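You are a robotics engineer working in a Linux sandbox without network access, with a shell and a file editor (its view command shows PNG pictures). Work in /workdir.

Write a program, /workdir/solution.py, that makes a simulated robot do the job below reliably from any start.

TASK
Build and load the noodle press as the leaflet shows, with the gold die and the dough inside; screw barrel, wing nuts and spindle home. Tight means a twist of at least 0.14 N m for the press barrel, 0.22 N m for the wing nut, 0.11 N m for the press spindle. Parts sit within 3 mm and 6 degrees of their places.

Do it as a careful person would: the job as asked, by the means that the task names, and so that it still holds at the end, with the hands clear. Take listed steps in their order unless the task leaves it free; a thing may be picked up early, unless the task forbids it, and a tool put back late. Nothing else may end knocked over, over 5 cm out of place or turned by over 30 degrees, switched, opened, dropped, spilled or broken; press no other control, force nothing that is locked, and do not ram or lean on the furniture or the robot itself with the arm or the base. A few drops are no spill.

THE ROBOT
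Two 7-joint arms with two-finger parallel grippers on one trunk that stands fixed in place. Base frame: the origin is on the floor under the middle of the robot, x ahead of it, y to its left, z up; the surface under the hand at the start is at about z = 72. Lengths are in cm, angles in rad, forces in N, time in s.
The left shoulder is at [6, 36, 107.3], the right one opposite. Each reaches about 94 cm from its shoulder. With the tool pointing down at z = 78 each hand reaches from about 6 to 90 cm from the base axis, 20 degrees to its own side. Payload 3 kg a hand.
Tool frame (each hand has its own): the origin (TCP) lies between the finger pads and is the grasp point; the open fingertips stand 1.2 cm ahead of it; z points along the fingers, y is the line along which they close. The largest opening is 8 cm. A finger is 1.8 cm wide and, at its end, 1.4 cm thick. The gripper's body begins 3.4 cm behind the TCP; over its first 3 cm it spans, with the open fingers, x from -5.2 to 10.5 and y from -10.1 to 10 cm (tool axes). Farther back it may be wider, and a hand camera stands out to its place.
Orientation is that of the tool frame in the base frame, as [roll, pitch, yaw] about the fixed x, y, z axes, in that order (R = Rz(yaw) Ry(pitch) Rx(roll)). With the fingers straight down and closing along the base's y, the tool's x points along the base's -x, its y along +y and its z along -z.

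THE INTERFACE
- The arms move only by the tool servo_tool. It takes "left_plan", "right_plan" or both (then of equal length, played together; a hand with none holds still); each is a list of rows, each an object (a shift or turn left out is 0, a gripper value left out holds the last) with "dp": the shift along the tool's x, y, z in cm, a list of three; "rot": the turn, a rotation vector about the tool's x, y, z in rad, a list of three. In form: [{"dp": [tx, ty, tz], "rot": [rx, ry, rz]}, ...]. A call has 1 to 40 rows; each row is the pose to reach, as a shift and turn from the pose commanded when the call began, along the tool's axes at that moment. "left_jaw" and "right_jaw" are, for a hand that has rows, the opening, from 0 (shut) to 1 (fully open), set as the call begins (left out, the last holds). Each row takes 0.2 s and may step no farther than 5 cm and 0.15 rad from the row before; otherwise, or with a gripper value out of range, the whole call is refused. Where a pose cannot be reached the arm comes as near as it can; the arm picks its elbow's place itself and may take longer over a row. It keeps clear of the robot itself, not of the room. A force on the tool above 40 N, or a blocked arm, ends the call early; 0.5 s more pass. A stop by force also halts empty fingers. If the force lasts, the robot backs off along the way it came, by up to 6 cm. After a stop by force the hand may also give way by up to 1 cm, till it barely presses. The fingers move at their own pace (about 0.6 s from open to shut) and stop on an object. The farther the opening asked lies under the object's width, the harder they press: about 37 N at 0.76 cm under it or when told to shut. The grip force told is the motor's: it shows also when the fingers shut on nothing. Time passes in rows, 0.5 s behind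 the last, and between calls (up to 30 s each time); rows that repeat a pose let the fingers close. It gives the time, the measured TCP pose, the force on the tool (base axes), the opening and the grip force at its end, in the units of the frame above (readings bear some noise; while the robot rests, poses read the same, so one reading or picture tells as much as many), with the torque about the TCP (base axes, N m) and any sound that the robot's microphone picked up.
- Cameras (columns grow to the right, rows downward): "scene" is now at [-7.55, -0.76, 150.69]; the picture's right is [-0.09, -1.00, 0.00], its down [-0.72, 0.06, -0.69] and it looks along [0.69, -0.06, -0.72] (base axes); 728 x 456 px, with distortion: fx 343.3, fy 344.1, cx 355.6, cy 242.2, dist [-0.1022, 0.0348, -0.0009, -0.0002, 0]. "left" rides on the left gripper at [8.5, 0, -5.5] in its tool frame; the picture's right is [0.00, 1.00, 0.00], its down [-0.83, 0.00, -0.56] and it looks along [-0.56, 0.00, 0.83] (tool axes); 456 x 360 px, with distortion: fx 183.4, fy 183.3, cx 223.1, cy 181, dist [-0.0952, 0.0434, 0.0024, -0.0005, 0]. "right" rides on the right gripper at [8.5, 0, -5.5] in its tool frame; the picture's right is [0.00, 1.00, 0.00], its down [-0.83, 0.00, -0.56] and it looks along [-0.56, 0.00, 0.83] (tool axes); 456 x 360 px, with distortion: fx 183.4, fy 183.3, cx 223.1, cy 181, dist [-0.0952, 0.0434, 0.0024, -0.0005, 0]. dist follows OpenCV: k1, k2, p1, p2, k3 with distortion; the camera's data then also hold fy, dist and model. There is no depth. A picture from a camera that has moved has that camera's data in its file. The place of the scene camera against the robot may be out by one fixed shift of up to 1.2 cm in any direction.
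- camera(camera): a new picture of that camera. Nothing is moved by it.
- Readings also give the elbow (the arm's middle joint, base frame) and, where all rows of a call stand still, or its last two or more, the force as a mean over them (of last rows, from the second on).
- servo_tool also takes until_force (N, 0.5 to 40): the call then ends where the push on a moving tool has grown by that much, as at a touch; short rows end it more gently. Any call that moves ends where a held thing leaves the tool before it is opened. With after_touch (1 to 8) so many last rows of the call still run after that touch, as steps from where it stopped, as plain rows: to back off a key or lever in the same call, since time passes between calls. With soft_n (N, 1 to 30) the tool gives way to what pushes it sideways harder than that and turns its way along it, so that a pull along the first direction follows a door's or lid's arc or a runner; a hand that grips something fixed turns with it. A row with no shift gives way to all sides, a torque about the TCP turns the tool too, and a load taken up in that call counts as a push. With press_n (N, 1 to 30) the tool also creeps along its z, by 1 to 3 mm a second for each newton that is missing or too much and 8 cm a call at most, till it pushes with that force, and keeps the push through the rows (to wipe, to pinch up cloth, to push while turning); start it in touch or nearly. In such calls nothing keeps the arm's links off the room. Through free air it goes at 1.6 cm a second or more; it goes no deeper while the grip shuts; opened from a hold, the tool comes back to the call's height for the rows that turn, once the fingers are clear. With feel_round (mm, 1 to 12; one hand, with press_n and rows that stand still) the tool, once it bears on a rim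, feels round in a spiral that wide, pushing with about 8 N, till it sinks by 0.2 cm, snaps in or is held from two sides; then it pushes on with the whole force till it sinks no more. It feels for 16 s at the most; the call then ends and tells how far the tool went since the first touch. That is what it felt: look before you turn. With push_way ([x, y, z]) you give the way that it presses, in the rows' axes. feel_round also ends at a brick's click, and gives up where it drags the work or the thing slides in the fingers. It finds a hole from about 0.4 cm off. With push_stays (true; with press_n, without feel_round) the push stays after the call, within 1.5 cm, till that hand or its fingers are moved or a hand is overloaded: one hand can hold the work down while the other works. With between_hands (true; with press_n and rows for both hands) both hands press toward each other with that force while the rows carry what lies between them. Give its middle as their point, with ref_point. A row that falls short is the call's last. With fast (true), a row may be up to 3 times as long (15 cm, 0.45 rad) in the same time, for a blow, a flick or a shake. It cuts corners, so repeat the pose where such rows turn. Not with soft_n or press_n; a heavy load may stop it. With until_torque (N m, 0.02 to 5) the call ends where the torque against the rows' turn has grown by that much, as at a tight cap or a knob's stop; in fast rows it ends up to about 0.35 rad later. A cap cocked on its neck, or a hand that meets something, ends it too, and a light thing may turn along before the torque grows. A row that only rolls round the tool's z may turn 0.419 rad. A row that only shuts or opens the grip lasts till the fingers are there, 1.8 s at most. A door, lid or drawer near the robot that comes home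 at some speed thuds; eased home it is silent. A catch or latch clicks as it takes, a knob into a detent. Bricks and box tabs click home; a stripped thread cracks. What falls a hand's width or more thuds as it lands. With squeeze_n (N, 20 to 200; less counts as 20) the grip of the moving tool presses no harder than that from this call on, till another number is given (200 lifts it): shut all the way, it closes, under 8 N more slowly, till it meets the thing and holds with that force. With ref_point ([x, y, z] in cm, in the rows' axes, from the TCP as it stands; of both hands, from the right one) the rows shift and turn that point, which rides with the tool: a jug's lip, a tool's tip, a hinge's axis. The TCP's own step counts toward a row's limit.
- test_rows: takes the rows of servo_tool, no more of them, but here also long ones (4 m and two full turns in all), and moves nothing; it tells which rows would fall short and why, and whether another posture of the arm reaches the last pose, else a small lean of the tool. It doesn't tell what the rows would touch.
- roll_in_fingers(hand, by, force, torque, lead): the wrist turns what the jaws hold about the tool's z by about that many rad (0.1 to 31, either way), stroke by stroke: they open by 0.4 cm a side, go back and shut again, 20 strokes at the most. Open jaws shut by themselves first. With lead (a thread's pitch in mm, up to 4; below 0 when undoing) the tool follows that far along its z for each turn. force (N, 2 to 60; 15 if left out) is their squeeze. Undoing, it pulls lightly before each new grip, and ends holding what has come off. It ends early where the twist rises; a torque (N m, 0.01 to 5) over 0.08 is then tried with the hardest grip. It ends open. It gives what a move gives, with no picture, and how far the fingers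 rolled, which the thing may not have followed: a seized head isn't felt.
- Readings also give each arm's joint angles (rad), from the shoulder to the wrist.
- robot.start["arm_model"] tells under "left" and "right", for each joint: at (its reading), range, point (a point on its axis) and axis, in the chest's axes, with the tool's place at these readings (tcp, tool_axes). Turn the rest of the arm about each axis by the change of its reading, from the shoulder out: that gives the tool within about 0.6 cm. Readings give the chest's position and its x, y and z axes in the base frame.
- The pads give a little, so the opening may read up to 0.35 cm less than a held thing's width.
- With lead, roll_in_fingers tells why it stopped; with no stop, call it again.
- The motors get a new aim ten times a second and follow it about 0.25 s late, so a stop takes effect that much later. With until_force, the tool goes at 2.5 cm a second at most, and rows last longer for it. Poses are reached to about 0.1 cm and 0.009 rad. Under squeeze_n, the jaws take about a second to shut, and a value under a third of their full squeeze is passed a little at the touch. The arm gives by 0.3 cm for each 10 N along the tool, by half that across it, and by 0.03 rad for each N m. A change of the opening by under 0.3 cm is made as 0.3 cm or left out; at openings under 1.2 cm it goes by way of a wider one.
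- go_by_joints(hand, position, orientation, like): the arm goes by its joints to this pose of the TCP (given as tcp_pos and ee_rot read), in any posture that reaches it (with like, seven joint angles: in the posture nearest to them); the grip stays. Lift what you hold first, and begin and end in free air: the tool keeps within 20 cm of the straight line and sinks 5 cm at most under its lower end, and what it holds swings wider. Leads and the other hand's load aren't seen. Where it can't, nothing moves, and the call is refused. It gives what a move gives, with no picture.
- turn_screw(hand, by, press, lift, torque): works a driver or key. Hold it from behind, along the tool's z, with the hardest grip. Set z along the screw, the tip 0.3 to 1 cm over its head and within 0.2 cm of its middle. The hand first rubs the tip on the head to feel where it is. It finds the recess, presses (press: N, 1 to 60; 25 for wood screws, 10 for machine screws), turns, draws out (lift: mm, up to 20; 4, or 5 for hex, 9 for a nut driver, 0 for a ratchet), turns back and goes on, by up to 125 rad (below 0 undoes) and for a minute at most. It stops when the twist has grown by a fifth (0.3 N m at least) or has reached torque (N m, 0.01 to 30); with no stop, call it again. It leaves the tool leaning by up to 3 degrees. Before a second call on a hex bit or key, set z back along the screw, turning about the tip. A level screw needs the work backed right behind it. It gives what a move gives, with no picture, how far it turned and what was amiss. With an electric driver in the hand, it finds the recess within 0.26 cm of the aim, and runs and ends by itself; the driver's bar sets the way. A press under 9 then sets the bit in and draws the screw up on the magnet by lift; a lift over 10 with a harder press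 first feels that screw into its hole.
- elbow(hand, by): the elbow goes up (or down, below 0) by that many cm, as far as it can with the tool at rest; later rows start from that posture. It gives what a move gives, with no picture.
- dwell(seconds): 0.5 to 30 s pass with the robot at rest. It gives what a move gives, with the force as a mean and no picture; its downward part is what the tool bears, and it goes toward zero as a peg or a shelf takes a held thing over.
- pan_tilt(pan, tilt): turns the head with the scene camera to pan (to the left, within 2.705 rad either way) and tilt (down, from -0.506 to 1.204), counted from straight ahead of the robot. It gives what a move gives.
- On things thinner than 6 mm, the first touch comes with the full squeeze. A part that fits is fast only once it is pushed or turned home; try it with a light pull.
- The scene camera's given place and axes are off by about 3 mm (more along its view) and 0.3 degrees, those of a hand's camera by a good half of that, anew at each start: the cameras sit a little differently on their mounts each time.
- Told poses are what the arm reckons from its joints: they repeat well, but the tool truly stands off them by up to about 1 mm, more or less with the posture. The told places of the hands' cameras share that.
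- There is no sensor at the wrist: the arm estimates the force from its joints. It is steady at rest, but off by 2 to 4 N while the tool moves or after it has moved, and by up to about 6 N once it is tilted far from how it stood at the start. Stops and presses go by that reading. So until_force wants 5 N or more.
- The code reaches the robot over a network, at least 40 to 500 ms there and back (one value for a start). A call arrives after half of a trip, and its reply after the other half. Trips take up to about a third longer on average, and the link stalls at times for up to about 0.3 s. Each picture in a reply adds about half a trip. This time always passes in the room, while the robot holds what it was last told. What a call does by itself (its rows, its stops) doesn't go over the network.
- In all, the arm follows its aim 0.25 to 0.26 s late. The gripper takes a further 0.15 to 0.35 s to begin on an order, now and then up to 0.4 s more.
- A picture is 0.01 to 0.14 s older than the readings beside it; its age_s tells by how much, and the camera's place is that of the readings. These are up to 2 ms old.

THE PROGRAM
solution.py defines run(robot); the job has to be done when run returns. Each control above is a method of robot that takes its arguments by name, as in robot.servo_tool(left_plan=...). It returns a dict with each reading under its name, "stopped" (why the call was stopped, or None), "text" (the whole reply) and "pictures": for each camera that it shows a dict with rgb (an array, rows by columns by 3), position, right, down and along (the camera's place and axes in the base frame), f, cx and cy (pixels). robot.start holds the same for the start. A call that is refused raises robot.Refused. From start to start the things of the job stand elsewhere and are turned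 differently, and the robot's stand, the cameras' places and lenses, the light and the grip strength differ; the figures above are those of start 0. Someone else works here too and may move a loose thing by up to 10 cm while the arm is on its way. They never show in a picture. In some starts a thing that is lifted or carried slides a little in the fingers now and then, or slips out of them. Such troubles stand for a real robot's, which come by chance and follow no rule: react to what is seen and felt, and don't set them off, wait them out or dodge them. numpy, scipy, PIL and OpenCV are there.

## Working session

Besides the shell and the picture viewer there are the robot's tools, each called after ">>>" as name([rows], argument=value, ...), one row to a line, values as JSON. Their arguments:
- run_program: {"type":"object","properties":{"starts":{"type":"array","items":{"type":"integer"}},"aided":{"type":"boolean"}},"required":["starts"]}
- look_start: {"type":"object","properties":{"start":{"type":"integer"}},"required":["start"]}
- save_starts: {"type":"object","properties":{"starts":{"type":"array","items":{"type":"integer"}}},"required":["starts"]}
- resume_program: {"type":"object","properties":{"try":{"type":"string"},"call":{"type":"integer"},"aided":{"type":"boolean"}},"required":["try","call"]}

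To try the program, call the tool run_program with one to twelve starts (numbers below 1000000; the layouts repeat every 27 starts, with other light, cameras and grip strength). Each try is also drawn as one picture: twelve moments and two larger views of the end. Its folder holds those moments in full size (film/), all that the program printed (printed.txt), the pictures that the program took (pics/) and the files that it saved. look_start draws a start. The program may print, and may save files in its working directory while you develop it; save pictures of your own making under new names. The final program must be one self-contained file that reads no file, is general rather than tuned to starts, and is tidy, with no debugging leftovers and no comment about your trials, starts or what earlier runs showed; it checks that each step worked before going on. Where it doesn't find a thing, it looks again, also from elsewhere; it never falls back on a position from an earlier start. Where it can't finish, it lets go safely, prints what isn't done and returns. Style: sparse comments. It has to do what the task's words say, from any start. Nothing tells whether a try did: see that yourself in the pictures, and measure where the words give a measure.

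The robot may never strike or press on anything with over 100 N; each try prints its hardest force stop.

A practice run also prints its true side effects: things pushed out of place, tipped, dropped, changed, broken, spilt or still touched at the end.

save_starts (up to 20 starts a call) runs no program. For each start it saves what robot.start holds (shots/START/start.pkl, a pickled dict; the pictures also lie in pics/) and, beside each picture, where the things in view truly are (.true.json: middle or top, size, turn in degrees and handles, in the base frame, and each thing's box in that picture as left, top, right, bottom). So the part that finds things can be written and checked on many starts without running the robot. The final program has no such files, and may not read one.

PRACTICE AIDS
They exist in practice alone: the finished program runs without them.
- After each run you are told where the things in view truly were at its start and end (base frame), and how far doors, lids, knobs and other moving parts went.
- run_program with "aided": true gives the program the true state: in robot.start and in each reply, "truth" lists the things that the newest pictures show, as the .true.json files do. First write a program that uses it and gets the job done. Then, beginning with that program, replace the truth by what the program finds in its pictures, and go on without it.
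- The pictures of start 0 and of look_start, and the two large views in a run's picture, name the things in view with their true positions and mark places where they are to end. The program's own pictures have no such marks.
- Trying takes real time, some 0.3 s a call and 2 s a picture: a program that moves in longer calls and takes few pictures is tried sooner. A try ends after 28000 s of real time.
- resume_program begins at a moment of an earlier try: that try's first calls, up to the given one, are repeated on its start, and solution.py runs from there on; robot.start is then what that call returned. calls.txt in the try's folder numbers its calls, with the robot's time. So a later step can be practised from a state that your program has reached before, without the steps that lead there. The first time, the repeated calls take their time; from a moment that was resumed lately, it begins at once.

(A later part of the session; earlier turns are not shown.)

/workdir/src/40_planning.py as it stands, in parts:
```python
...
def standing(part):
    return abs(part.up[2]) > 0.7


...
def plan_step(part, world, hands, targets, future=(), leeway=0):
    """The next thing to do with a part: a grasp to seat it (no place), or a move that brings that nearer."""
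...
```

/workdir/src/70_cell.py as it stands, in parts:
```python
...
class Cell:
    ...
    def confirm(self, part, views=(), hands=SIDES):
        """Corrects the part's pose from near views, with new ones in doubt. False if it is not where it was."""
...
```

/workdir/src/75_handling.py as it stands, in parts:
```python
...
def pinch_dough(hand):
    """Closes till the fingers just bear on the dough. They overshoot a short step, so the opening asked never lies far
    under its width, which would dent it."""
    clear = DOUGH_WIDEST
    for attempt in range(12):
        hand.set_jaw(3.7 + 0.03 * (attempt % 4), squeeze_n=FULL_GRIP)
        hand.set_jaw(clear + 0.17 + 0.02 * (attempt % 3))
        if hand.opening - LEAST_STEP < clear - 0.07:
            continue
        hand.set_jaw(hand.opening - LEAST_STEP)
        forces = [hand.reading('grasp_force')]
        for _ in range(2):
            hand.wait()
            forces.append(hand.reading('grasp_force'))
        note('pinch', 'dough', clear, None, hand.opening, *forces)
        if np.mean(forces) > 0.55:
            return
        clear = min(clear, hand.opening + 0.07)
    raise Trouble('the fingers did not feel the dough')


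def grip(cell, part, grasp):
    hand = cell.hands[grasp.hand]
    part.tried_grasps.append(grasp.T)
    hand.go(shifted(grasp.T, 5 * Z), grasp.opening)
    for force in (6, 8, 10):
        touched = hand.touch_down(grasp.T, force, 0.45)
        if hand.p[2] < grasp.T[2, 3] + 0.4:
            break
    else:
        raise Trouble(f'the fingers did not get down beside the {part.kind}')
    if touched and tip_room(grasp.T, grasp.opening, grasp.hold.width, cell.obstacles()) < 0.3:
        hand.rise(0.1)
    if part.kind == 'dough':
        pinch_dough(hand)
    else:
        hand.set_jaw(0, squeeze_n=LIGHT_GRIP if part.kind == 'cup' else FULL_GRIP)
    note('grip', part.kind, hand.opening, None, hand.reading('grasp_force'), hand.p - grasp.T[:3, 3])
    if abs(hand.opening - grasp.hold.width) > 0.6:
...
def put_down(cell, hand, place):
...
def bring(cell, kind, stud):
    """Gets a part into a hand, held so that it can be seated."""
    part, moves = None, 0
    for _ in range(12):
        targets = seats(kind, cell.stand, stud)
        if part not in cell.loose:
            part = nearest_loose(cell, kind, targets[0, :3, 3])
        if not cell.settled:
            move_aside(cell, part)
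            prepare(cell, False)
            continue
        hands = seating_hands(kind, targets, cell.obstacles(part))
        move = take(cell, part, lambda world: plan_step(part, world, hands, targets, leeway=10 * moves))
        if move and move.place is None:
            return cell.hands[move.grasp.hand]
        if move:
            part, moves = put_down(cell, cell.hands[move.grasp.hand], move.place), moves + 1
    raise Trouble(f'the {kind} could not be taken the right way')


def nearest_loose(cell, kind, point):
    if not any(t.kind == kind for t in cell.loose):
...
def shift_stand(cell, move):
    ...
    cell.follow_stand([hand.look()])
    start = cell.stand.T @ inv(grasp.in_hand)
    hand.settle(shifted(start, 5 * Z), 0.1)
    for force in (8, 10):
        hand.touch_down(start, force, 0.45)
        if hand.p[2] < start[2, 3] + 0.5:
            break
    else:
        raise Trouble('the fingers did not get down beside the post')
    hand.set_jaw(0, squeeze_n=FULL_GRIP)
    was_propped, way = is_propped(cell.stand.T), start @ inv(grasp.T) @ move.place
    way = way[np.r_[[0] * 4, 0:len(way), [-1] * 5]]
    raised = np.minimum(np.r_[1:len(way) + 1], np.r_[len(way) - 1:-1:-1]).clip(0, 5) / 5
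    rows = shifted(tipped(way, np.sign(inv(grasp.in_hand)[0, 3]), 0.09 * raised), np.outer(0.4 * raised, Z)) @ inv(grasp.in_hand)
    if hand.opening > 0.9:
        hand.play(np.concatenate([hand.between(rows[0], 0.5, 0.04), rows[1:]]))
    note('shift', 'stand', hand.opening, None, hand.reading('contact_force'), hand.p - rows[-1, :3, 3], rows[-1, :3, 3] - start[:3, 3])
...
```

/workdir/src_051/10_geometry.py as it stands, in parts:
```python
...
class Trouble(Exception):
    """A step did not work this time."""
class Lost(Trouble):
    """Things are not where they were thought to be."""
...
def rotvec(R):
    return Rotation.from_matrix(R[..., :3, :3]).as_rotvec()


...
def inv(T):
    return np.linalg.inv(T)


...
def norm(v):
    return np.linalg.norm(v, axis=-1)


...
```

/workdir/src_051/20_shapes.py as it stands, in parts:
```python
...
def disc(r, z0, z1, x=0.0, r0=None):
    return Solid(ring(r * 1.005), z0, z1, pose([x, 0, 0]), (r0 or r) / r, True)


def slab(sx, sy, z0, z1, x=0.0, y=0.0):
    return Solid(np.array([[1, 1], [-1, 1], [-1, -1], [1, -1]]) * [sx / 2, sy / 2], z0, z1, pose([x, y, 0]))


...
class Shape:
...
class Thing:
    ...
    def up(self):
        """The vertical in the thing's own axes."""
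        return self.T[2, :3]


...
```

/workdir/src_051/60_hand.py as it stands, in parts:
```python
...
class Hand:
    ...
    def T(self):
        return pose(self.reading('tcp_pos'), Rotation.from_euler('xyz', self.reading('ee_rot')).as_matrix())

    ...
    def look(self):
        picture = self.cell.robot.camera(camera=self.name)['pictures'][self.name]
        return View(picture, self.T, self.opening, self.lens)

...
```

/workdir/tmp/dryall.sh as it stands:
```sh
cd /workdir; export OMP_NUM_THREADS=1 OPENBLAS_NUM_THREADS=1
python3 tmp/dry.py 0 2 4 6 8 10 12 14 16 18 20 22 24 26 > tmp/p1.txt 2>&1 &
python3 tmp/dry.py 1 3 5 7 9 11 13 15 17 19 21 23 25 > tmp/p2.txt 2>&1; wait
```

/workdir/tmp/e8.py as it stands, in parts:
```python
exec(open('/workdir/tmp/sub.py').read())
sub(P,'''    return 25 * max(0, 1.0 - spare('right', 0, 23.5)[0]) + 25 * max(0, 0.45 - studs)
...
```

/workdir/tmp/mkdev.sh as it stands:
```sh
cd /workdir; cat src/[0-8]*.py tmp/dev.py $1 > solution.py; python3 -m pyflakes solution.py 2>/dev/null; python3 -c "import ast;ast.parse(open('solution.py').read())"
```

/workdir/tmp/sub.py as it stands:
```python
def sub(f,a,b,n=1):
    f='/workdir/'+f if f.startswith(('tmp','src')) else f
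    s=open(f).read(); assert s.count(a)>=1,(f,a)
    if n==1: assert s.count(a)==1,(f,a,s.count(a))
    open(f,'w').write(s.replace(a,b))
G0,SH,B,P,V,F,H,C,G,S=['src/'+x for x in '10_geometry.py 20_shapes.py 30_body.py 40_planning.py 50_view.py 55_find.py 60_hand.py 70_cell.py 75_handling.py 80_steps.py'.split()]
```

```bash
cd /workdir && cat > tmp/e9.py <<'EOF'
exec(open('/workdir/tmp/sub.py').read())
sub(G,"        clear = min(clear, hand.opening + 0.07)\n","        clear = min(clear - 0.02, hand.opening + 0.07)\n")
sub(G,"        raise Trouble(f'the fingers did not get down beside the {part.kind}')","        raise Lost(f'the fingers did not get down beside the {part.kind}')")
sub(G,"        raise Trouble('the fingers did not get down beside the post')","        raise Lost('the fingers did not get down beside the post')")
sub(G,"    part, moves = None, 0\n","    part, moves, used_places = None, 0, []\n")
sub(G,"plan_step(part, world, hands, targets, leeway=10 * moves))","plan_step(part, world, hands, targets, used_places, 10 * moves))")
sub(G,"""            part, moves = put_down(cell, cell.hands[move.grasp.hand], move.place), moves + 1
""","""            part, moves = put_down(cell, cell.hands[move.grasp.hand], move.place), moves + 1
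            used_places += [Thing(kind, part.T.copy())] * bool(part.up[2] > 0.7)
""")
sub(G,"""        if move:
            put_down(cell, cell.hands[move.grasp.hand], move.place)
        if move or part""","""        if move:
            hand = cell.hands[move.grasp.hand]
            left = put_down(cell, hand, move.place)
            if not standing(left):  # it may have rolled or toppled
                cell.confirm(left, [hand.look()], [hand.name])
        if move or part""")
EOF
sleep 120; cat tmp/p1.txt tmp/p2.txt | sort -n | sed 's/ \[[0-9.]*\]//g' | cut -c1-600; pgrep -f dry.py
```

```text
0 y0 2 off [-3.6 -0.6] 20deg 773s cpu 18s die(87,12):l13>(64,-8) SHIFT[-6. -1.] cup(61,2):r1 bridge(82,24):l0 die(64,-8):r1 barrel(66,-31):r1>(66,-23) barrel(66,-23):r2 dough(86,-14):r4>(72,-21) dough(72,-21):r0 piston(75,-12):r5 yoke(73,24):l0 nut(65,14):l3>(63,15) nut(63,15):l13>(64,15) nut(64,15):l0 nut(56,16):r7>(63,18) nut(63,18):r14>(63,17) nut(63,16):r0 spindle(88,-30):r10>(67,-23) spindle(67,-23):r4>(82,-24) spindle(82,-24):r0 !!The press is built and loaded.
1 y0 -3 off [-1.3 -2. ] 6deg 799s cpu 22s SHIFT[ 0. -8.] nut(89,6):l25>(63,2) nut(68,-8):r5>(64,-19) SHIFT[-2.  6.] cup(59,-30):r1 bridge(82,18):l0 die(67,6):r1 barrel(87,-36):r4>(64,-28) barrel(64,-28):r2 dough(56,-14):r0 piston(59,-8):r2 yoke(64,18):l6>(64,14) yoke(64,14):r0 nut(63,1):l14>(63,2) nut(63,1):r0 nut(64,-19):l14>(64,-19) nut(64,-19):r0 spindle(72,-33):r1>(70,-29) spindle(70,-29):r4>(82,-29) spindle(82,-29):r0 !!The press is built and loaded.
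2 y0 -3 off [-1.3 -1. ] 5deg 755s cpu 20s SHIFT[ 0. -8.] nut(87,-9):r19>(64,-25) SHIFT[-2.  7.] cup(85,-35):r4 bridge(64,15):r4 die(64,14):r1 barrel(74,-32):r2 dough(57,-30):r2>(72,-29) dough(72,-29):r0 piston(57,-16):r1>(63,-16) piston(63,-16):r2 yoke(80,18):l2 nut(63,-1):r5>(63,-2) nut(63,-2):l16>(63,-2) nut(63,-2):l0 nut(64,-25):l14>(63,-25) nut(63,-25):r0 spindle(91,-16):r15>(82,-29) spindle(82,-29):r0 !!The press is built and loaded.
3 y0 -3 off [0. 0.] 0deg 731s cpu 22s cup(68,-26):r1 bridge(82,18):l0 die(65,16):l6>(66,4) die(66,4):r1 barrel(56,-27):r2>(64,-26) barrel(64,-26):r2 dough(85,-39):r4 piston(61,-36):r2>(63,-29) piston(63,-29):r2 yoke(67,14):r16>(63,6) yoke(63,9):r0 nut(62,-4):r7>(63,4) nut(63,4):l17>(63,5) nut(63,4):l0 nut(68,-11):r17>(65,-20) nut(66,-20):r19>(64,-21) nut(64,-20):r0 spindle(61,-12):r4>(82,-29) spindle(82,-29):r0 !!The press is built and loaded.
4 y0 -8 off [-2.8 -2.7] -14deg 909s cpu 49s SHIFT[ 2. -4.] barrel(89,-12):r13>(67,-24) dough(73,-32):r2>(62,-37) barrel(67,-24):r5>(74,4) SHIFT[-10. -12.] nut(87,-4):r23>(61,21) barrel(74,4):r9>(62,-21) SHIFT[ 2. 14.] cup(71,-41):r1>(71,-33) cup(71,-33):r1 yoke(66,5):r4>(74,-30) bridge(82,14):l16>(67,8) bridge(67,8):r0 die(62,0):r1 barrel(62,-21):r2 dough(62,-37):r0 piston(57,-26):r1>(63,-25) piston(63,-25):r2 yoke(74,-30):r0 nut(60,-16):r7>(63,-26) nut(63,-25):r15>(63,-26) nut(63,-25):r0 nut(60,21):r18>(61,19) nut(60,20):r1 spindle(62,-9):r2>(65,4) spindle(66,4):r4>(82,-34) reach-0.6 spindle(
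5 y0 -8 off [-1.4 -2. ] -5deg 816s cpu 18s SHIFT[-8. -0.] cup(89,-13):r14>(72,-34) SHIFT[ 6. -2.] cup(72,-34):r1 bridge(82,14):l20>(62,-26) bridge(62,-24):r0 die(87,14):l8>(63,-18) die(63,-18):r1 barrel(60,-1):r2 dough(61,-11):r0 piston(69,-24):r2 yoke(63,10):r4>(67,-28) yoke(67,-28):r0 nut(67,-0):r17>(64,1) nut(64,1):l15>(64,1) nut(64,1):r0 nut(76,15):l7>(63,8) nut(63,8):r15>(63,8) nut(63,8):r0 spindle(85,-45):r3>(82,-34) spindle(82,-34):r0 !!The press is built and loaded.
6 y0 -3 off [0. 0.] 0deg 689s cpu 7s cup(67,-18):r1 bridge(82,18):l0 die(69,12):r4 barrel(76,-18):r2 dough(65,-39):r0 piston(75,-30):r2 yoke(64,16):l4>(64,-16) yoke(64,-16):r0 nut(64,6):r3>(63,4) nut(63,4):l14>(63,5) nut(63,4):l0 nut(59,-36):r28>(60,-32) nut(60,-32):r0 spindle(86,-24):r9>(73,-26) spindle(74,-28):r4>(82,-29) spindle(82,-29):r0 !!The press is built and loaded.
7 y0 -8 off [0. 0.] 0deg 479s cpu 64s cup(64,-41):r4>(63,-14) barrel(85,-24):r11>(67,-8) spindle(76,-37):r15>(71,14) barrel(67,-8):r9>(67,-8) barrel(67,-8):r9>(67,-8) barrel(67,-8):r9>(67,-8) barrel(67,-8):r9>(67,-8) barrel(67,-8):r9>(67,-8) barrel(67,-8):r9>(67,-8) !!preparation: the nut could not be moved aside barrel(67,-8):r9>(67,-8) barrel(67,-8):r9>(67,-8) barrel(67,-8):r9>(67,-8) barrel(67,-8):r9>(67,-8) barrel(67,-8):r9>(67,-8) barrel(67,-8):r9>(67,-8) barrel(67,-8):r9>(67,-8) barrel(67,-8):r9>(67,-8) barrel(67,-8):r9>(67,-8) !!preparation: the nut could not be moved aside barrel(67,-8
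8 y0 2 off [-1.2 -2. ] -6deg 753s cpu 23s nut(70,1):l21>(66,0) SHIFT[-2. -2.] cup(70,-26):r1 bridge(82,24):l0 die(73,22):l1 barrel(61,-25):r2 dough(85,-36):r3 piston(62,-12):r2 DRAG ('left', array([91. , 19.8, 74.3]), array([ 0.6,  0.1, -0.8]), array([91. , 47.1, 74.3]), array([83.1, 46. , 74.3])) [86.8 41.2 72.6] 128 yoke(87,41):l10>(62,12) yoke(62,12):r0 nut(67,1):l3 nut(75,-16):r15>(74,-24) nut(74,-24):r14>(73,-24) nut(74,-24):r0 spindle(85,-15):r13>(72,-23) spindle(74,-24):r4>(82,-24) spindle(82,-24):r0 !!The press is built and loaded.
9 y0 -3 off [0. 0.] 0deg 695s cpu 7s cup(60,-10):r1 bridge(83,17):l8 die(69,12):r6 barrel(89,-34):r5>(75,-20) barrel(75,-20):r2 dough(58,-31):r0 piston(68,-14):r2 yoke(65,16):r2 nut(71,18):l6>(63,13) nut(63,13):l18>(62,13) nut(62,13):l0 nut(72,-31):r2>(67,-30) nut(67,-31):r14>(68,-30) nut(68,-31):r0 spindle(80,-38):r1>(72,-28) spindle(72,-28):r4>(82,-29) spindle(82,-29):r0 !!The press is built and loaded.
10 y0 -3 off [0. 0.] 0deg 722s cpu 12s cup(61,-29):r1 bridge(82,18):l0 die(68,-0):r3 barrel(90,-33):r6>(71,-20) barrel(71,-20):r2 dough(61,-10):r0 piston(69,-34):r2 yoke(69,17):l3>(63,-15) yoke(63,-15):r0 nut(64,6):r15>(63,8) nut(63,7):l18>(63,8) nut(63,7):l0 nut(59,-36):r11>(64,-30) nut(64,-31):r14>(64,-31) nut(64,-31):r0 spindle(76,-30):r7>(72,-29) spindle(72,-29):r4>(82,-29) spindle(82,-29):r0 !!The press is built and loaded.
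11 y0 -3 off [-2.8 -1.7] -1deg 813s cpu 22s SHIFT[-12.  -2.] die(87,4):l14>(63,6) SHIFT[0. 3.] SHIFT[ 8. -4.] SHIFT[0. 2.] cup(71,-30):r1 bridge(82,18):l0 die(63,6):r1 barrel(89,-15):r12>(66,-29) barrel(66,-29):r2 dough(58,-23):r0 piston(76,-21):r2 yoke(73,18):l0 nut(69,11):r24>(66,12) nut(67,12):r0 nut(82,-20):r15>(62,-32) nut(62,-32):r16>(63,-33) nut(63,-32):r0 spindle(69,-23):r4>(66,-25) spindle(66,-25):r4>(82,-29) spindle(82,-29):r0 !!The press is built and loaded.
12 y0 -13 off [0. 0.] 0deg 700s cpu 12s nut(68,-15):r10>(64,-36) cup(57,-14):r1>(64,-14) cup(64,-14):r1 bridge(82,8):l16>(64,-18) bridge(64,-16):r0 die(63,-1):r1 barrel(75,-53):r2 dough(60,-28):r0 piston(79,-29):r2 yoke(69,8):r8 nut(59,-6):l18>(60,-6) nut(60,-6):r0 nut(64,-36):r16>(64,-37) nut(64,-36):r0 spindle(85,-50):r5>(73,-39) spindle(74,-39):r4>(82,-39) spindle(82,-39):r0 !!The press is built and loaded.
13 y0 -3 off [0. 0.] 0deg 733s cpu 9s cup(73,-34):r1 bridge(80,17):l17>(64,-0) bridge(64,-0):r0 die(89,15):l12>(66,3) die(66,3):r1 barrel(63,-40):r2 dough(81,-34):r0 piston(66,-15):r2 yoke(66,18):l3>(63,9) yoke(63,9):r0 nut(64,-5):l17>(64,-5) nut(64,-4):l0 nut(76,-24):r5>(74,-28) nut(74,-28):r15>(72,-28) nut(72,-28):r0 spindle(62,-27):r1>(65,-27) spindle(66,-28):r4>(82,-29) spindle(82,-29):r0 !!The press is built and loaded.
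14 y0 -3 off [0. 0.] 0deg 734s cpu 9s cup(58,-36):r3>(63,-29) cup(63,-29):r1 bridge(82,18):l0 die(63,7):r1 barrel(71,-25):r2 dough(74,-32):r0 piston(63,-21):r2 yoke(73,18):l3>(62,10) yoke(62,10):r0 nut(67,-0):l9>(63,2) nut(63,1):r15>(63,1) nut(63,1):l0 nut(56,-11):r8>(63,-25) nut(63,-25):r16>(63,-27) nut(63,-26):r0 spindle(91,-36):r16>(67,-29) spindle(66,-31):r4>(82,-29) spindle(82,-29):r0 !!The press is built and loaded.
15 y0 -3 off [-2.4 -0.2] -13deg 745s cpu 15s SHIFT[-4.  0.] spindle(88,-9):r16>(64,-23) cup(69,-37):r2>(71,-29) cup(71,-29):r1 bridge(82,18):l0 yoke(66,12):l14>(61,-2) die(64,14):r1 barrel(84,-22):r5 dough(72,-20):r0 piston(84,-42):r3 yoke(60,-4):r2 nut(65,6):r4>(63,6) nut(63,6):l17>(62,6) nut(62,6):l0 nut(78,-32):r10>(75,-29) nut(75,-29):r15>(73,-30) nut(74,-29):r0 spindle(64,-20):r4>(82,-29) spindle(82,-29):r0 !!The press is built and loaded.
16 y0 -8 off [-0. -2.] 0deg 730s cpu 11s SHIFT[-0. -2.] cup(65,-38):r1 bridge(82,14):l11>(62,-5) bridge(62,-5):r0 die(64,9):r1 barrel(80,-39):r2 dough(68,-16):r0 piston(75,-33):r2 yoke(73,14):l2>(62,2) yoke(62,2):r0 nut(69,7):r24>(66,7) nut(67,7):r0 nut(69,-23):r5>(68,-27) nut(68,-27):r20>(65,-27) nut(66,-27):r0 spindle(89,-43):r9>(67,-33) spindle(67,-33):r4>(82,-34) spindle(82,-34):r0 !!The press is built and loaded.
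17 y0 -8 off [-0. -2.] 0deg 711s cpu 12s SHIFT[-0. -2.] cup(64,-31):r1 bridge(82,14):l15>(66,-1) bridge(66,-1):r0 die(66,3):r1 barrel(69,-40):r2 dough(61,-16):r0 piston(76,-27):r2 yoke(64,11):r2 nut(68,-9):l17>(66,-9) nut(67,-9):r0 nut(77,-32):r5>(70,-31) nut(70,-31):r15>(69,-32) nut(70,-31):r0 spindle(86,-29):r12>(70,-32) spindle(70,-34):r4>(82,-34) spindle(82,-34):r0 !!The press is built and loaded.
18 y0 -3 off [0. 0.] 0deg 701s cpu 8s cup(68,-30):r1 bridge(82,18):l0 die(64,1):r1 barrel(86,-21):r3>(75,-20) barrel(75,-20):r2 dough(66,-23):r0 piston(87,-36):r3>(72,-25) piston(72,-25):r2 yoke(73,18):l3>(62,9) yoke(62,9):r0 nut(68,9):r17>(66,8) nut(67,9):l0 nut(56,-22):r11>(62,-23) nut(62,-23):r13>(63,-24) nut(63,-23):r0 spindle(76,-34):r4>(82,-29) spindle(82,-29):r0 !!The press is built and loaded.
19 y0 -3 off [-2.4 -1.2] -13deg 730s cpu 17s die(67,-1):r2>(63,1) SHIFT[-4. -1.] nut(87,-12):r22>(68,-30) cup(82,-24):r1 bridge(82,18):l0 die(63,1):r1 barrel(80,-39):r2 dough(70,-43):r0 piston(65,-8):r5 yoke(73,18):l0 nut(90,12):l23>(63,12) nut(63,12):l13>(63,12) nut(63,12):l0 nut(68,-31):r16>(68,-31) nut(68,-31):r0 spindle(63,-17):r1>(66,-19) spindle(66,-19):r4>(82,-29) spindle(82,-29):r0 !!The press is built and loaded.
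20 y0 -3 off [0. 0.] 0deg 742s cpu 11s cup(82,-37):r2>(74,-29) cup(74,-29):r1 bridge(82,18):l0 yoke(63,14):r9>(74,-27) die(64,14):r1 barrel(56,-6):r2>(64,-0) barrel(64,-0):r2 dough(64,-10):r0 piston(89,-23):r8>(64,-15) piston(64,-15):r2 yoke(76,-25):r1 nut(76,12):l18>(63,10) nut(63,10):l13>(63,11) nut(63,10):l0 nut(70,-22):r25>(69,-25) nut(70,-25):r0 spindle(62,-32):r1>(65,-29) spindle(66,-29):r4>(82,-29) spindle(82,-29):r0 !!The press is built and loaded.
21 y0 -3 off [-3.2 -0.5] -11deg 828s cpu 36s cup(79,-18):r4>(64,1) dough(67,-14):r3>(60,-22) barrel(66,-7):r3>(64,-7) SHIFT[-10. -24.] spindle(87,-7):r10>(61,17) barrel(64,-7):r4>(62,-7) SHIFT[ 4. 24.] cup(64,1):r1 bridge(82,18):l0 die(66,13):l1 barrel(62,-7):r2 dough(61,-22):r0 piston(89,-33):r7>(74,-23) piston(74,-23):r2 yoke(73,18):l0 nut(64,8):r3>(62,7) nut(62,7):l14>(63,8) nut(63,7):l0 nut(63,-15):r8>(63,-23) nut(63,-23):r16>(63,-24) nut(63,-23):r0 spindle(63,17):r3>(82,-29) reach-0.9 spindle(82,-29):r0 !!The press is built and loaded.
22 y0 2 off [-1.2 -2. ] -6deg 736s cpu 9s nut(69,8):l18>(65,7) SHIFT[-2. -2.] cup(79,-32):r3>(72,-26) cup(72,-26):r1 bridge(82,24):l0 die(63,16):r1 barrel(70,-18):r2 dough(59,-12):r0 piston(61,-28):r2 yoke(64,23):l2 nut(66,8):l27>(64,8) nut(64,8):l0 nut(66,-8):r11>(64,-14) nut(64,-14):r15>(64,-14) nut(64,-14):r0 spindle(88,-26):r5>(73,-24) spindle(74,-24):r4>(82,-24) spindle(82,-24):r0 !!The press is built and loaded.
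23 y0 -3 off [0. 0.] 0deg 62s cpu 2s cup(67,-17):r1 bridge(80,17):l0 needs survey
24 y0 -8 off [-1.1 -0.3] 8deg 838s cpu 28s dough(61,-8):r1>(63,1) nut(62,-16):l25>(61,-21) SHIFT[-12.  -0.] nut(86,-8):r20>(62,-33) SHIFT[-0.  5.] SHIFT[ 2. -2.] SHIFT[ 8. -2.] cup(65,-39):r1 bridge(82,14):l15>(63,-17) bridge(63,-17):r0 die(70,11):l4>(63,-8) die(63,-8):r1 barrel(73,-26):r2 dough(63,1):r0 piston(71,-40):r2 yoke(63,11):r0 nut(62,-21):r0 nut(62,-33):r13>(63,-33) nut(63,-33):r0 spindle(82,-43):r4>(66,-34) spindle(64,-36):r3>(82,-34) spindle(82,-34):r0 !!The press is built and loaded.
26 y0 -8 off [-0. -4.] 0deg 789s cpu 12s SHIFT[-0. -4.] dough(88,-11):r10>(74,-30) cup(58,-40):r1 bridge(82,14):l9>(64,-18) bridge(64,-18):r0 die(66,8):r1 barrel(87,-39):r4>(64,-33) barrel(64,-33):r2 dough(74,-30):r0 piston(57,-2):r1>(63,-7) piston(63,-7):r2 yoke(73,14):l3>(62,-12) yoke(62,-12):r0 nut(68,0):l29>(66,1) nut(67,1):r0 nut(59,4):l20>(60,4) nut(60,4):r0 spindle(76,-48):r2>(63,-34) spindle(63,-34):r4>(82,-34) spindle(82,-34):r0 !!The press is built and loaded.
14703
```

```bash
cd /workdir && grep ' move \| shift \|!!\|survey' runs/051_start61/log.txt | cut -c1-170 | head -40; cat tmp/p2.txt | tail -1 | cut -c1-500; cat tmp/t33.py; diff src_051/40_planning.py src/40_planning.py
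```

```text
  17 #18 v7 survey bridge 1.06 [81.92 13.4  74.63] t0 y-90.2 ERR [-0.08 -0.1   0.03] t0 y-90
  17 #18 v7 survey yoke 1.09 [65.24  4.05 73.23] t0 y-78.8 ERR [-0.06 -0.05  0.03] t0 y101
  17 #18 v7 survey cup 1.00 [ 63.44 -40.77  74.25] t13 ERR [-0.06 -0.07 -0.05] t12
  17 #18 v7 survey piston 0.94 [ 56.54 -19.71  73.89] t13 ERR [-0.06 -0.01  0.09] t14
  17 #18 v7 survey die 1.02 [62.62 -3.72 73.1 ] t0 ERR [-0.08 -0.02  0.  ] t0
  17 #18 v7 survey spindle 0.50 [ 75.51 -37.54  74.53] t90 ERR [-0.09 -0.14  0.03] t90 y77
  17 #18 v7 survey ribbon die 1.10 [63.97 16.97 73.1 ] t0 ERR [-0.03 -0.03  0.  ] t0
  17 #18 v7 survey barrel 0.83 [ 84.7  -24.16  75.5 ] t0 ERR [-0.1  -0.06  0.  ] t0
  17 #18 v7 survey dough 0.89 [ 58.45 -31.28  74.2 ] t0 ERR [-0.05  0.02  0.  ] t0
  17 #18 v7 survey nut 0.61 [56.47  8.06 72.92] t88 ERR [-0.03 -0.04  0.12] t90 y170
  17 #18 v7 survey nut 0.58 [89.65 -9.34 72.89] t88 ERR [-0.05 -0.04  0.09] t90 y-167
  52 #22 v9 move cup 3.87 [ 63.5  -40.6   74.45] t12 right hold((0, 0, 0), 5.5, 'seat') [ 63.02 -13.86  75.45]
  76 #34 v11 move spindle 13.13 [ 75.56 -37.41  74.53] t90 right hold((0, 0, 0.3), 1.0, '') [70.53  3.52 75.24]
 119 #51 v12 shift stand 1.28 [-3.3, -4.7, -4.2] [ 0.07 -0.49  0.43] [-12. -24.   0.]
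 133 #61 v16 move nut 27.10 [89.77 -9.34 72.82] t90 right hold((0, 0, -0.25), 1.56, '') [60.54  0.1  74.21]
 166 #76 v18 move yoke 21.59 [65.34  4.04 73.13] t0 y-78.8 left hold((-2.5, 0, 0), 3.0, 'seat') [66.73 12.69 74.86]
 192 #89 v20 move cup 3.20 [ 63.14 -13.9   74.4 ] t0 right hold((0, 0, 0), 5.5, 'seat') [ 61.72 -12.41  75.45]
 215 #102 v22 move spindle 8.68 [70.79  3.43 74.53] t90 right hold((0, 0, 2.45), 4.2, 'tip') [ 82.38 -34.16  79.05]
 258 #121 v24 shift stand 1.30 [1.6, 5.9, -2.7] [0.08 0.47 0.67] [ 6. 24.  0.]
 271 #131 v28 move cup 0.75 [ 61.84 -12.43  74.4 ] t0 right hold((0, 0, 0), 5.5, 'seat') False
 301 #148 v32 move bridge 0.00 [82.02 13.48 74.59] t0 y-90.1 left hold((0, -2.03, 0), 1.75, 'seat') False
 336 #164 v36 move die 1.50 [62.64 -3.71 73.1 ] t0 right hold((0, 0, 0), 3.6, 'seat') False
 358 #179 v40 move barrel 5.33 [ 84.76 -24.1   75.5 ] t0 right hold((0, 0, 0), 4.0, 'seat') False
 456 #235 v44 move dough 0.00 [ 58.5  -31.28  74.2 ] t0 right hold((0, 0, 0), 2.78, 'seat') False
 489 #261 v49 move piston 1.49 [ 56.53 -19.7   73.83] t14 right hold((0, 0, 0), 1.68, 'seat') [ 63.02 -26.91  75.55]
 508 #273 v51 move piston 2.25 [ 63.08 -26.94  74.1 ] t0 right hold((0, 0, 0), 1.68, 'seat') False
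 532 #289 v55 move yoke 0.00 [65.62 10.7  73.84] t4 y-120.3 right hold((0, 0, 0), 3.0, 'seat') False
 559 #308 v60 move nut 13.63 [60.04  0.14 73.42] t90 right hold((0, 0, 0.75), 3.7, 'tip') [61.5   0.14 74.75]
 582 #321 v62 move nut 0.00 [61.53  0.39 73.65] t0 right hold((0, 0, 0), 3.8, 'seat') False
 688 #367 v66 move nut 6.43 [56.49  8.09 72.89] t88 right hold((0, 0, -0.25), 1.56, '') [63.28  7.78 74.18]
 715 #379 v68 move nut 12.33 [63.06  8.15 73.42] t90 right hold((0, 0, 0.75), 3.7, 'tip') [62.72  7.44 74.75]
 736 #391 v70 move nut 0.00 [62.51  7.17 73.65] t0 right hold((0, 0, 0), 3.8, 'seat') False
 847 #444 v74 move spindle 0.00 [ 82.49 -33.9   75.92] t2 right hold((0, 0, 2.35), 4.2, 'seat') False
!! The press is built and loaded.
25 y0 -3 off [0. 0.] 0deg 765s cpu 12s nut(73,-16):r20>(65,-14) cup(62,-28):r1 bridge(82,18):l0 die(65,16):l4>(64,13) die(64,13):r1 barrel(72,-28):r2 [2.2] dough(72,-39):r14>(72,-29) dough(72,-29):r0 piston(88,-36):r4>(72,-29) piston(72,-29):r2 yoke(63,19):l13>(61,-18) yoke(63,-25):r0 nut(64,6):r3>(63,4) nut(63,4):l13>(62,5) nut(62,4):l0 [5.3] nut(66,-13):r20>(63,-14) nut(63,-13):r0 [5.3] spindle(82,-16):r2>(69,-21) spindle(70,-19):r4>(82,-29) spindle(82,-29):r0 [5.2] !!The press is built and lo
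exec(open('/workdir/tmp/dl.py').read())
import re,glob
for d in sorted(glob.glob('runs/05[1-9]_*')):
    ls=open(d+'/log.txt').read().split('\n')
    for i,l in enumerate(ls):
        if ' shift stand' not in l: continue
        def st(l):
            m=re.search(r'stand stand [\d.]+ \[(.*?)\] t\d+ y(\S+) ERR \[(.*?)\] t(\d+) y(\S+)',l); p=np.array(m[1].split(),float); e=np.array(m[3].split(),float)
            return p,np.radians(float(m[2])),e,int(m[4]),float(m[5])
        a=st(next(x for x in ls[i::-1] if 'stand stand' in x)); b=st(next(x for x in ls[i:] if 'stand stand' in x))
        br=re.findall(r'\[(.*?)\]',l); step=np.array(br[2].split(),float); F=br[0]; he=np.array(br[1].split(),float)
        S=Thing('stand',pose(a[0])@spin(a[1])); out=[]
        for end in(-1,1):
            if end*step@S.T[:3,0]>-1.3:
                T=slides(S,end,step[None])[0,-1]; e=inv(T)@pose([*(b[0][:2]-b[2]),72.6])@spin(np.radians(b[4]))
                out.append('end%d loc step %s err along %.1f across %.1f yaw %.1f (turn %.0f)'%(end,(step@S.T[:3,:3]*end)[:2].round(1),e[0,3]*end,e[1,3]*end,np.degrees(heading(e)),np.degrees(wrap(heading(T)-a[1]))))
        print(d[9:],'t%d'%b[3],'he',he,*out,sep=' | ')
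334c334,348
<     return 25 * max(0, 1.0 - spare('right', 0, 23.5)[0]) + 25 * max(0, 0.45 - studs)
---
>     return 25 * max(0, 1.0 - spare('right', 0, 23.5)[0]) + 25 * max(0, 0.45 - studs) + 200 * is_propped(stand.T)
> 
> 
> def is_propped(T):
>     return T[2, 2] < np.cos(0.025)
> 
> 
> def tipped(T, end, angle):
>     """The stand's pose with this end raised."""
>     edge = pose([-end * PLATE[0], 0, 0])
>     return T @ edge @ pose(R=turn(np.multiply.outer(-end * angle, Y))) @ inv(edge)
> 
> 
> def levelled(T, home):
>     return pose([*T[:2, 3], home[2, 3]]) @ spin(heading(T))
343c357
< def slides(stand, end, steps):
---
> def slides(start, end, steps):
345c359
<     post, trail = carry(stand.T, np.array([[end * POST, 0, 0], [-end * PLATE[0], 0, 0]]))
---
>     post, trail = carry(start, np.array([[end * POST, 0, 0], [-end * PLATE[0], 0, 0]]))
347c361
<     for share in np.arange(1, 25) / 24:
---
>     for share in np.arange(25) / 24:
362,363c376,377
<     def gaps(poses):
<         return np.array([(np.abs(carry(inv(poses), carry(t.T, t.shape.hull))[..., :2]) - PLATE).max(-1).min() for t in others])
---
>     def gaps(poses, half=PLATE):
>         return np.array([(np.abs(carry(inv(poses), carry(t.T, t.shape.hull))[..., :2]) - half).max(-1).min() for t in others])
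380c394,396
<         pulls = steps[end * steps @ stand.T[:3, 0] > -1]
---
>         if end * stand.up[0] > 0.02 or not np.isfinite(costs.min()):
>             continue
>         pulls = steps[end * steps @ stand.T[:3, 0] > (3.5 if is_propped(stand.T) else -1)]
382c398
<         for effort, way in sorted(zip(efforts, slides(stand, end, pulls)), key=lambda w: w[0]) if np.isfinite(costs.min()) else ():
---
>         for effort, way in sorted(zip(efforts, slides(levelled(stand.T, home), end, pulls)), key=lambda w: w[0]):
387,388c403,408
<             margins = np.minimum(0.6 + 0.03 * norm(way[-1, :3, 3] - stand.p), first_gaps - 0.1)
<             in_the_way = list(itertools.compress(others, gaps(way[2::3]) < margins)) if cost < least else []
---
>             if cost >= least:
>                 continue
>             margin = 1.2 + 0.02 * norm(way[-1, :3, 3] - stand.p) + 1.5 * norm(rotvec(way[-1] @ inv(stand.T)))
>             passed = gaps(way[3::3]) < np.minimum(margin, first_gaps - 0.1)
>             under_the_end = gaps(way[-1] @ pose(end * POST * X), PLATE - [POST, 0]) < margin
>             in_the_way = list(itertools.compress(others, passed | under_the_end))
```

```bash
cd /workdir && cat >> tmp/e9.py <<'EOF'
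sub(SH,"    'elbow room': Shape([disc(6, -2, 2)], spacing=3),\n","    'elbow room': Shape([disc(6, -2, 2)], spacing=3),\n    'sliding room': Shape([slab(24.6, 15.6, 0, 1.2)], spacing=3),\n")
sub(P,"            margin = 1.2 + 0.02 * norm(way[-1, :3, 3] - stand.p) + 1.5 * norm(rotvec(way[-1] @ inv(stand.T)))\n","            margin = min(2.3, 1.2 + 0.02 * norm(way[-1, :3, 3] - stand.p) + 1.5 * norm(rotvec(way[-1] @ inv(stand.T))))\n")
sub(G,"[Thing('stand', T) for T in move.place[6::6]]","[Thing('sliding room', T) for T in move.place[3::3]]")
EOF
python3 tmp/e9.py; export OMP_NUM_THREADS=1 OPENBLAS_NUM_THREADS=1; head -3 tmp/data.py; (python3 tmp/dry.py 7 11 21 > tmp/p1.txt 2>&1 &) ; python3 tmp/dry.py 4 24 19 > tmp/p2.txt 2>&1; sleep 20; cat tmp/p1.txt tmp/p2.txt | sed 's/ \[[0-9.]*\]//g' | cut -c1-700
```

```text
exec(open('/workdir/tmp/lib.py').read())
def load(start,run='032'):
    L=pickle.load(open(f'/workdir/runs/{run}_start{start}/log.pkl','rb'))
7 y0 -8 off [-2.8  1.3] -15deg 872s cpu 22s cup(64,-41):r5>(62,-12) barrel(85,-24):r10>(70,14) spindle(76,-37):r18>(63,21) SHIFT[-12. -24.] nut(90,-9):r27>(61,0) yoke(65,4):r11>(63,7) SHIFT[ 6. 26.] cup(62,-12):r1 bridge(82,14):l17>(64,-22) bridge(64,-24):r0 die(63,-4):r11>(63,-8) die(63,-8):r1 barrel(70,14):r5>(66,-24) barrel(66,-24):r2 dough(58,-31):r0 piston(57,-20):r1>(63,-21) piston(63,-21):r2 yoke(63,7):r0 nut(60,1):r14>(61,1) nut(62,1):r0 nut(56,8):r3>(62,5) nut(62,5):r13>(61,5) nut(62,5):r0 spindle(63,21):r3>(82,-34) reach-0.9 spindle(82,-34):r0 !!The press is built and loaded.
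11 y0 -3 off [-2.8 -1.7] -1deg 813s cpu 18s SHIFT[-12.  -2.] die(87,4):l14>(63,6) SHIFT[0. 3.] SHIFT[ 8. -4.] SHIFT[0. 2.] cup(71,-30):r1 bridge(82,18):l0 die(63,6):r1 barrel(89,-15):r12>(66,-29) barrel(66,-29):r2 dough(58,-23):r0 piston(76,-21):r2 yoke(73,18):l0 nut(69,11):r24>(66,12) nut(67,12):r0 nut(82,-20):r15>(62,-32) nut(62,-32):r16>(63,-33) nut(63,-32):r0 spindle(69,-23):r4>(66,-25) spindle(66,-25):r4>(82,-29) spindle(82,-29):r0 !!The press is built and loaded.
21 y0 -3 off [-3.2 -0.5] -11deg 810s cpu 35s cup(79,-18):r4>(64,1) dough(67,-14):r5>(62,16) barrel(66,-7):r4>(62,-7) SHIFT[-10. -24.] spindle(87,-7):r14>(61,-21) spindle(62,-23):r6>(82,-29) SHIFT[ 4. 24.] cup(64,1):r1 bridge(82,18):l0 die(66,13):l1 barrel(62,-7):r2 dough(62,16):r0 piston(89,-33):r17>(74,-23) piston(74,-23):r2 yoke(73,18):l0 nut(64,8):r3>(62,7) nut(62,7):l15>(63,8) nut(63,7):l0 nut(63,-15):r8>(63,-23) nut(63,-23):r16>(63,-24) nut(63,-23):r0 spindle(82,-29):r0 !!The press is built and loaded.
4 y0 -8 off [-2.8 -2.7] -14deg 896s cpu 37s SHIFT[ 2. -4.] barrel(89,-12):r13>(67,-24) dough(73,-32):r4>(72,4) barrel(67,-24):r12>(62,-20) SHIFT[-10. -12.] nut(87,-4):r22>(61,-37) SHIFT[ 2. 14.] cup(71,-41):r1>(71,-33) cup(71,-33):r1 yoke(66,5):r4>(74,-30) bridge(82,14):l20>(60,4) bridge(61,4):r0 die(62,0):r1 barrel(62,-20):r2 dough(72,4):r0 piston(57,-26):r1>(63,-25) piston(63,-25):r2 yoke(74,-30):r0 nut(60,-16):r7>(63,-26) nut(63,-25):r15>(63,-26) nut(63,-25):r0 nut(61,-37):r14>(62,-38) nut(62,-37):r0 spindle(62,-9):r2>(65,4) spindle(66,4):r4>(82,-34) reach-0.6 spindle(82,-34):r0 !!The press is built and loaded.
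24 y0 -8 off [-1.1 -0.3] 8deg 840s cpu 22s dough(61,-8):r2>(63,2) nut(62,-16):l30>(60,-23) reach-0.7 SHIFT[-12.  -0.] nut(86,-8):r20>(62,-33) SHIFT[-0.  5.] SHIFT[ 2. -2.] SHIFT[ 8. -2.] cup(65,-39):r1 bridge(82,14):l13>(63,-11) bridge(63,-11):r0 die(70,11):l3>(63,-7) die(63,-7):r1 barrel(73,-26):r2 dough(63,2):r0 piston(71,-40):r2 yoke(63,11):r0 nut(60,-22):r0 nut(62,-33):r13>(63,-33) nut(63,-33):r0 spindle(82,-43):r4>(66,-34) spindle(64,-36):r3>(82,-34) spindle(82,-34):r0 !!The press is built and loaded.
19 y0 -3 off [-2.4 -1.2] -13deg 729s cpu 16s die(67,-1):r3>(63,7) SHIFT[-4. -1.] nut(87,-12):r22>(68,-30) cup(82,-24):r1 bridge(82,18):l0 die(63,7):r1 barrel(80,-39):r2 dough(70,-43):r0 piston(65,-8):r5 yoke(73,18):l0 nut(90,12):l23>(63,12) nut(63,12):l13>(63,12) nut(63,12):l0 nut(68,-31):r16>(68,-31) nut(68,-31):r0 spindle(63,-17):r1>(66,-19) spindle(66,-19):r4>(82,-29) spindle(82,-29):r0 !!The press is built and loaded.
```

```bash
cd /workdir && bash tmp/mkdev.sh && rm -rf src_052 && cp -r src src_052 && (nohup bash tmp/dryall.sh > /dev/null 2>&1 &)
```

```text
(no output)
```

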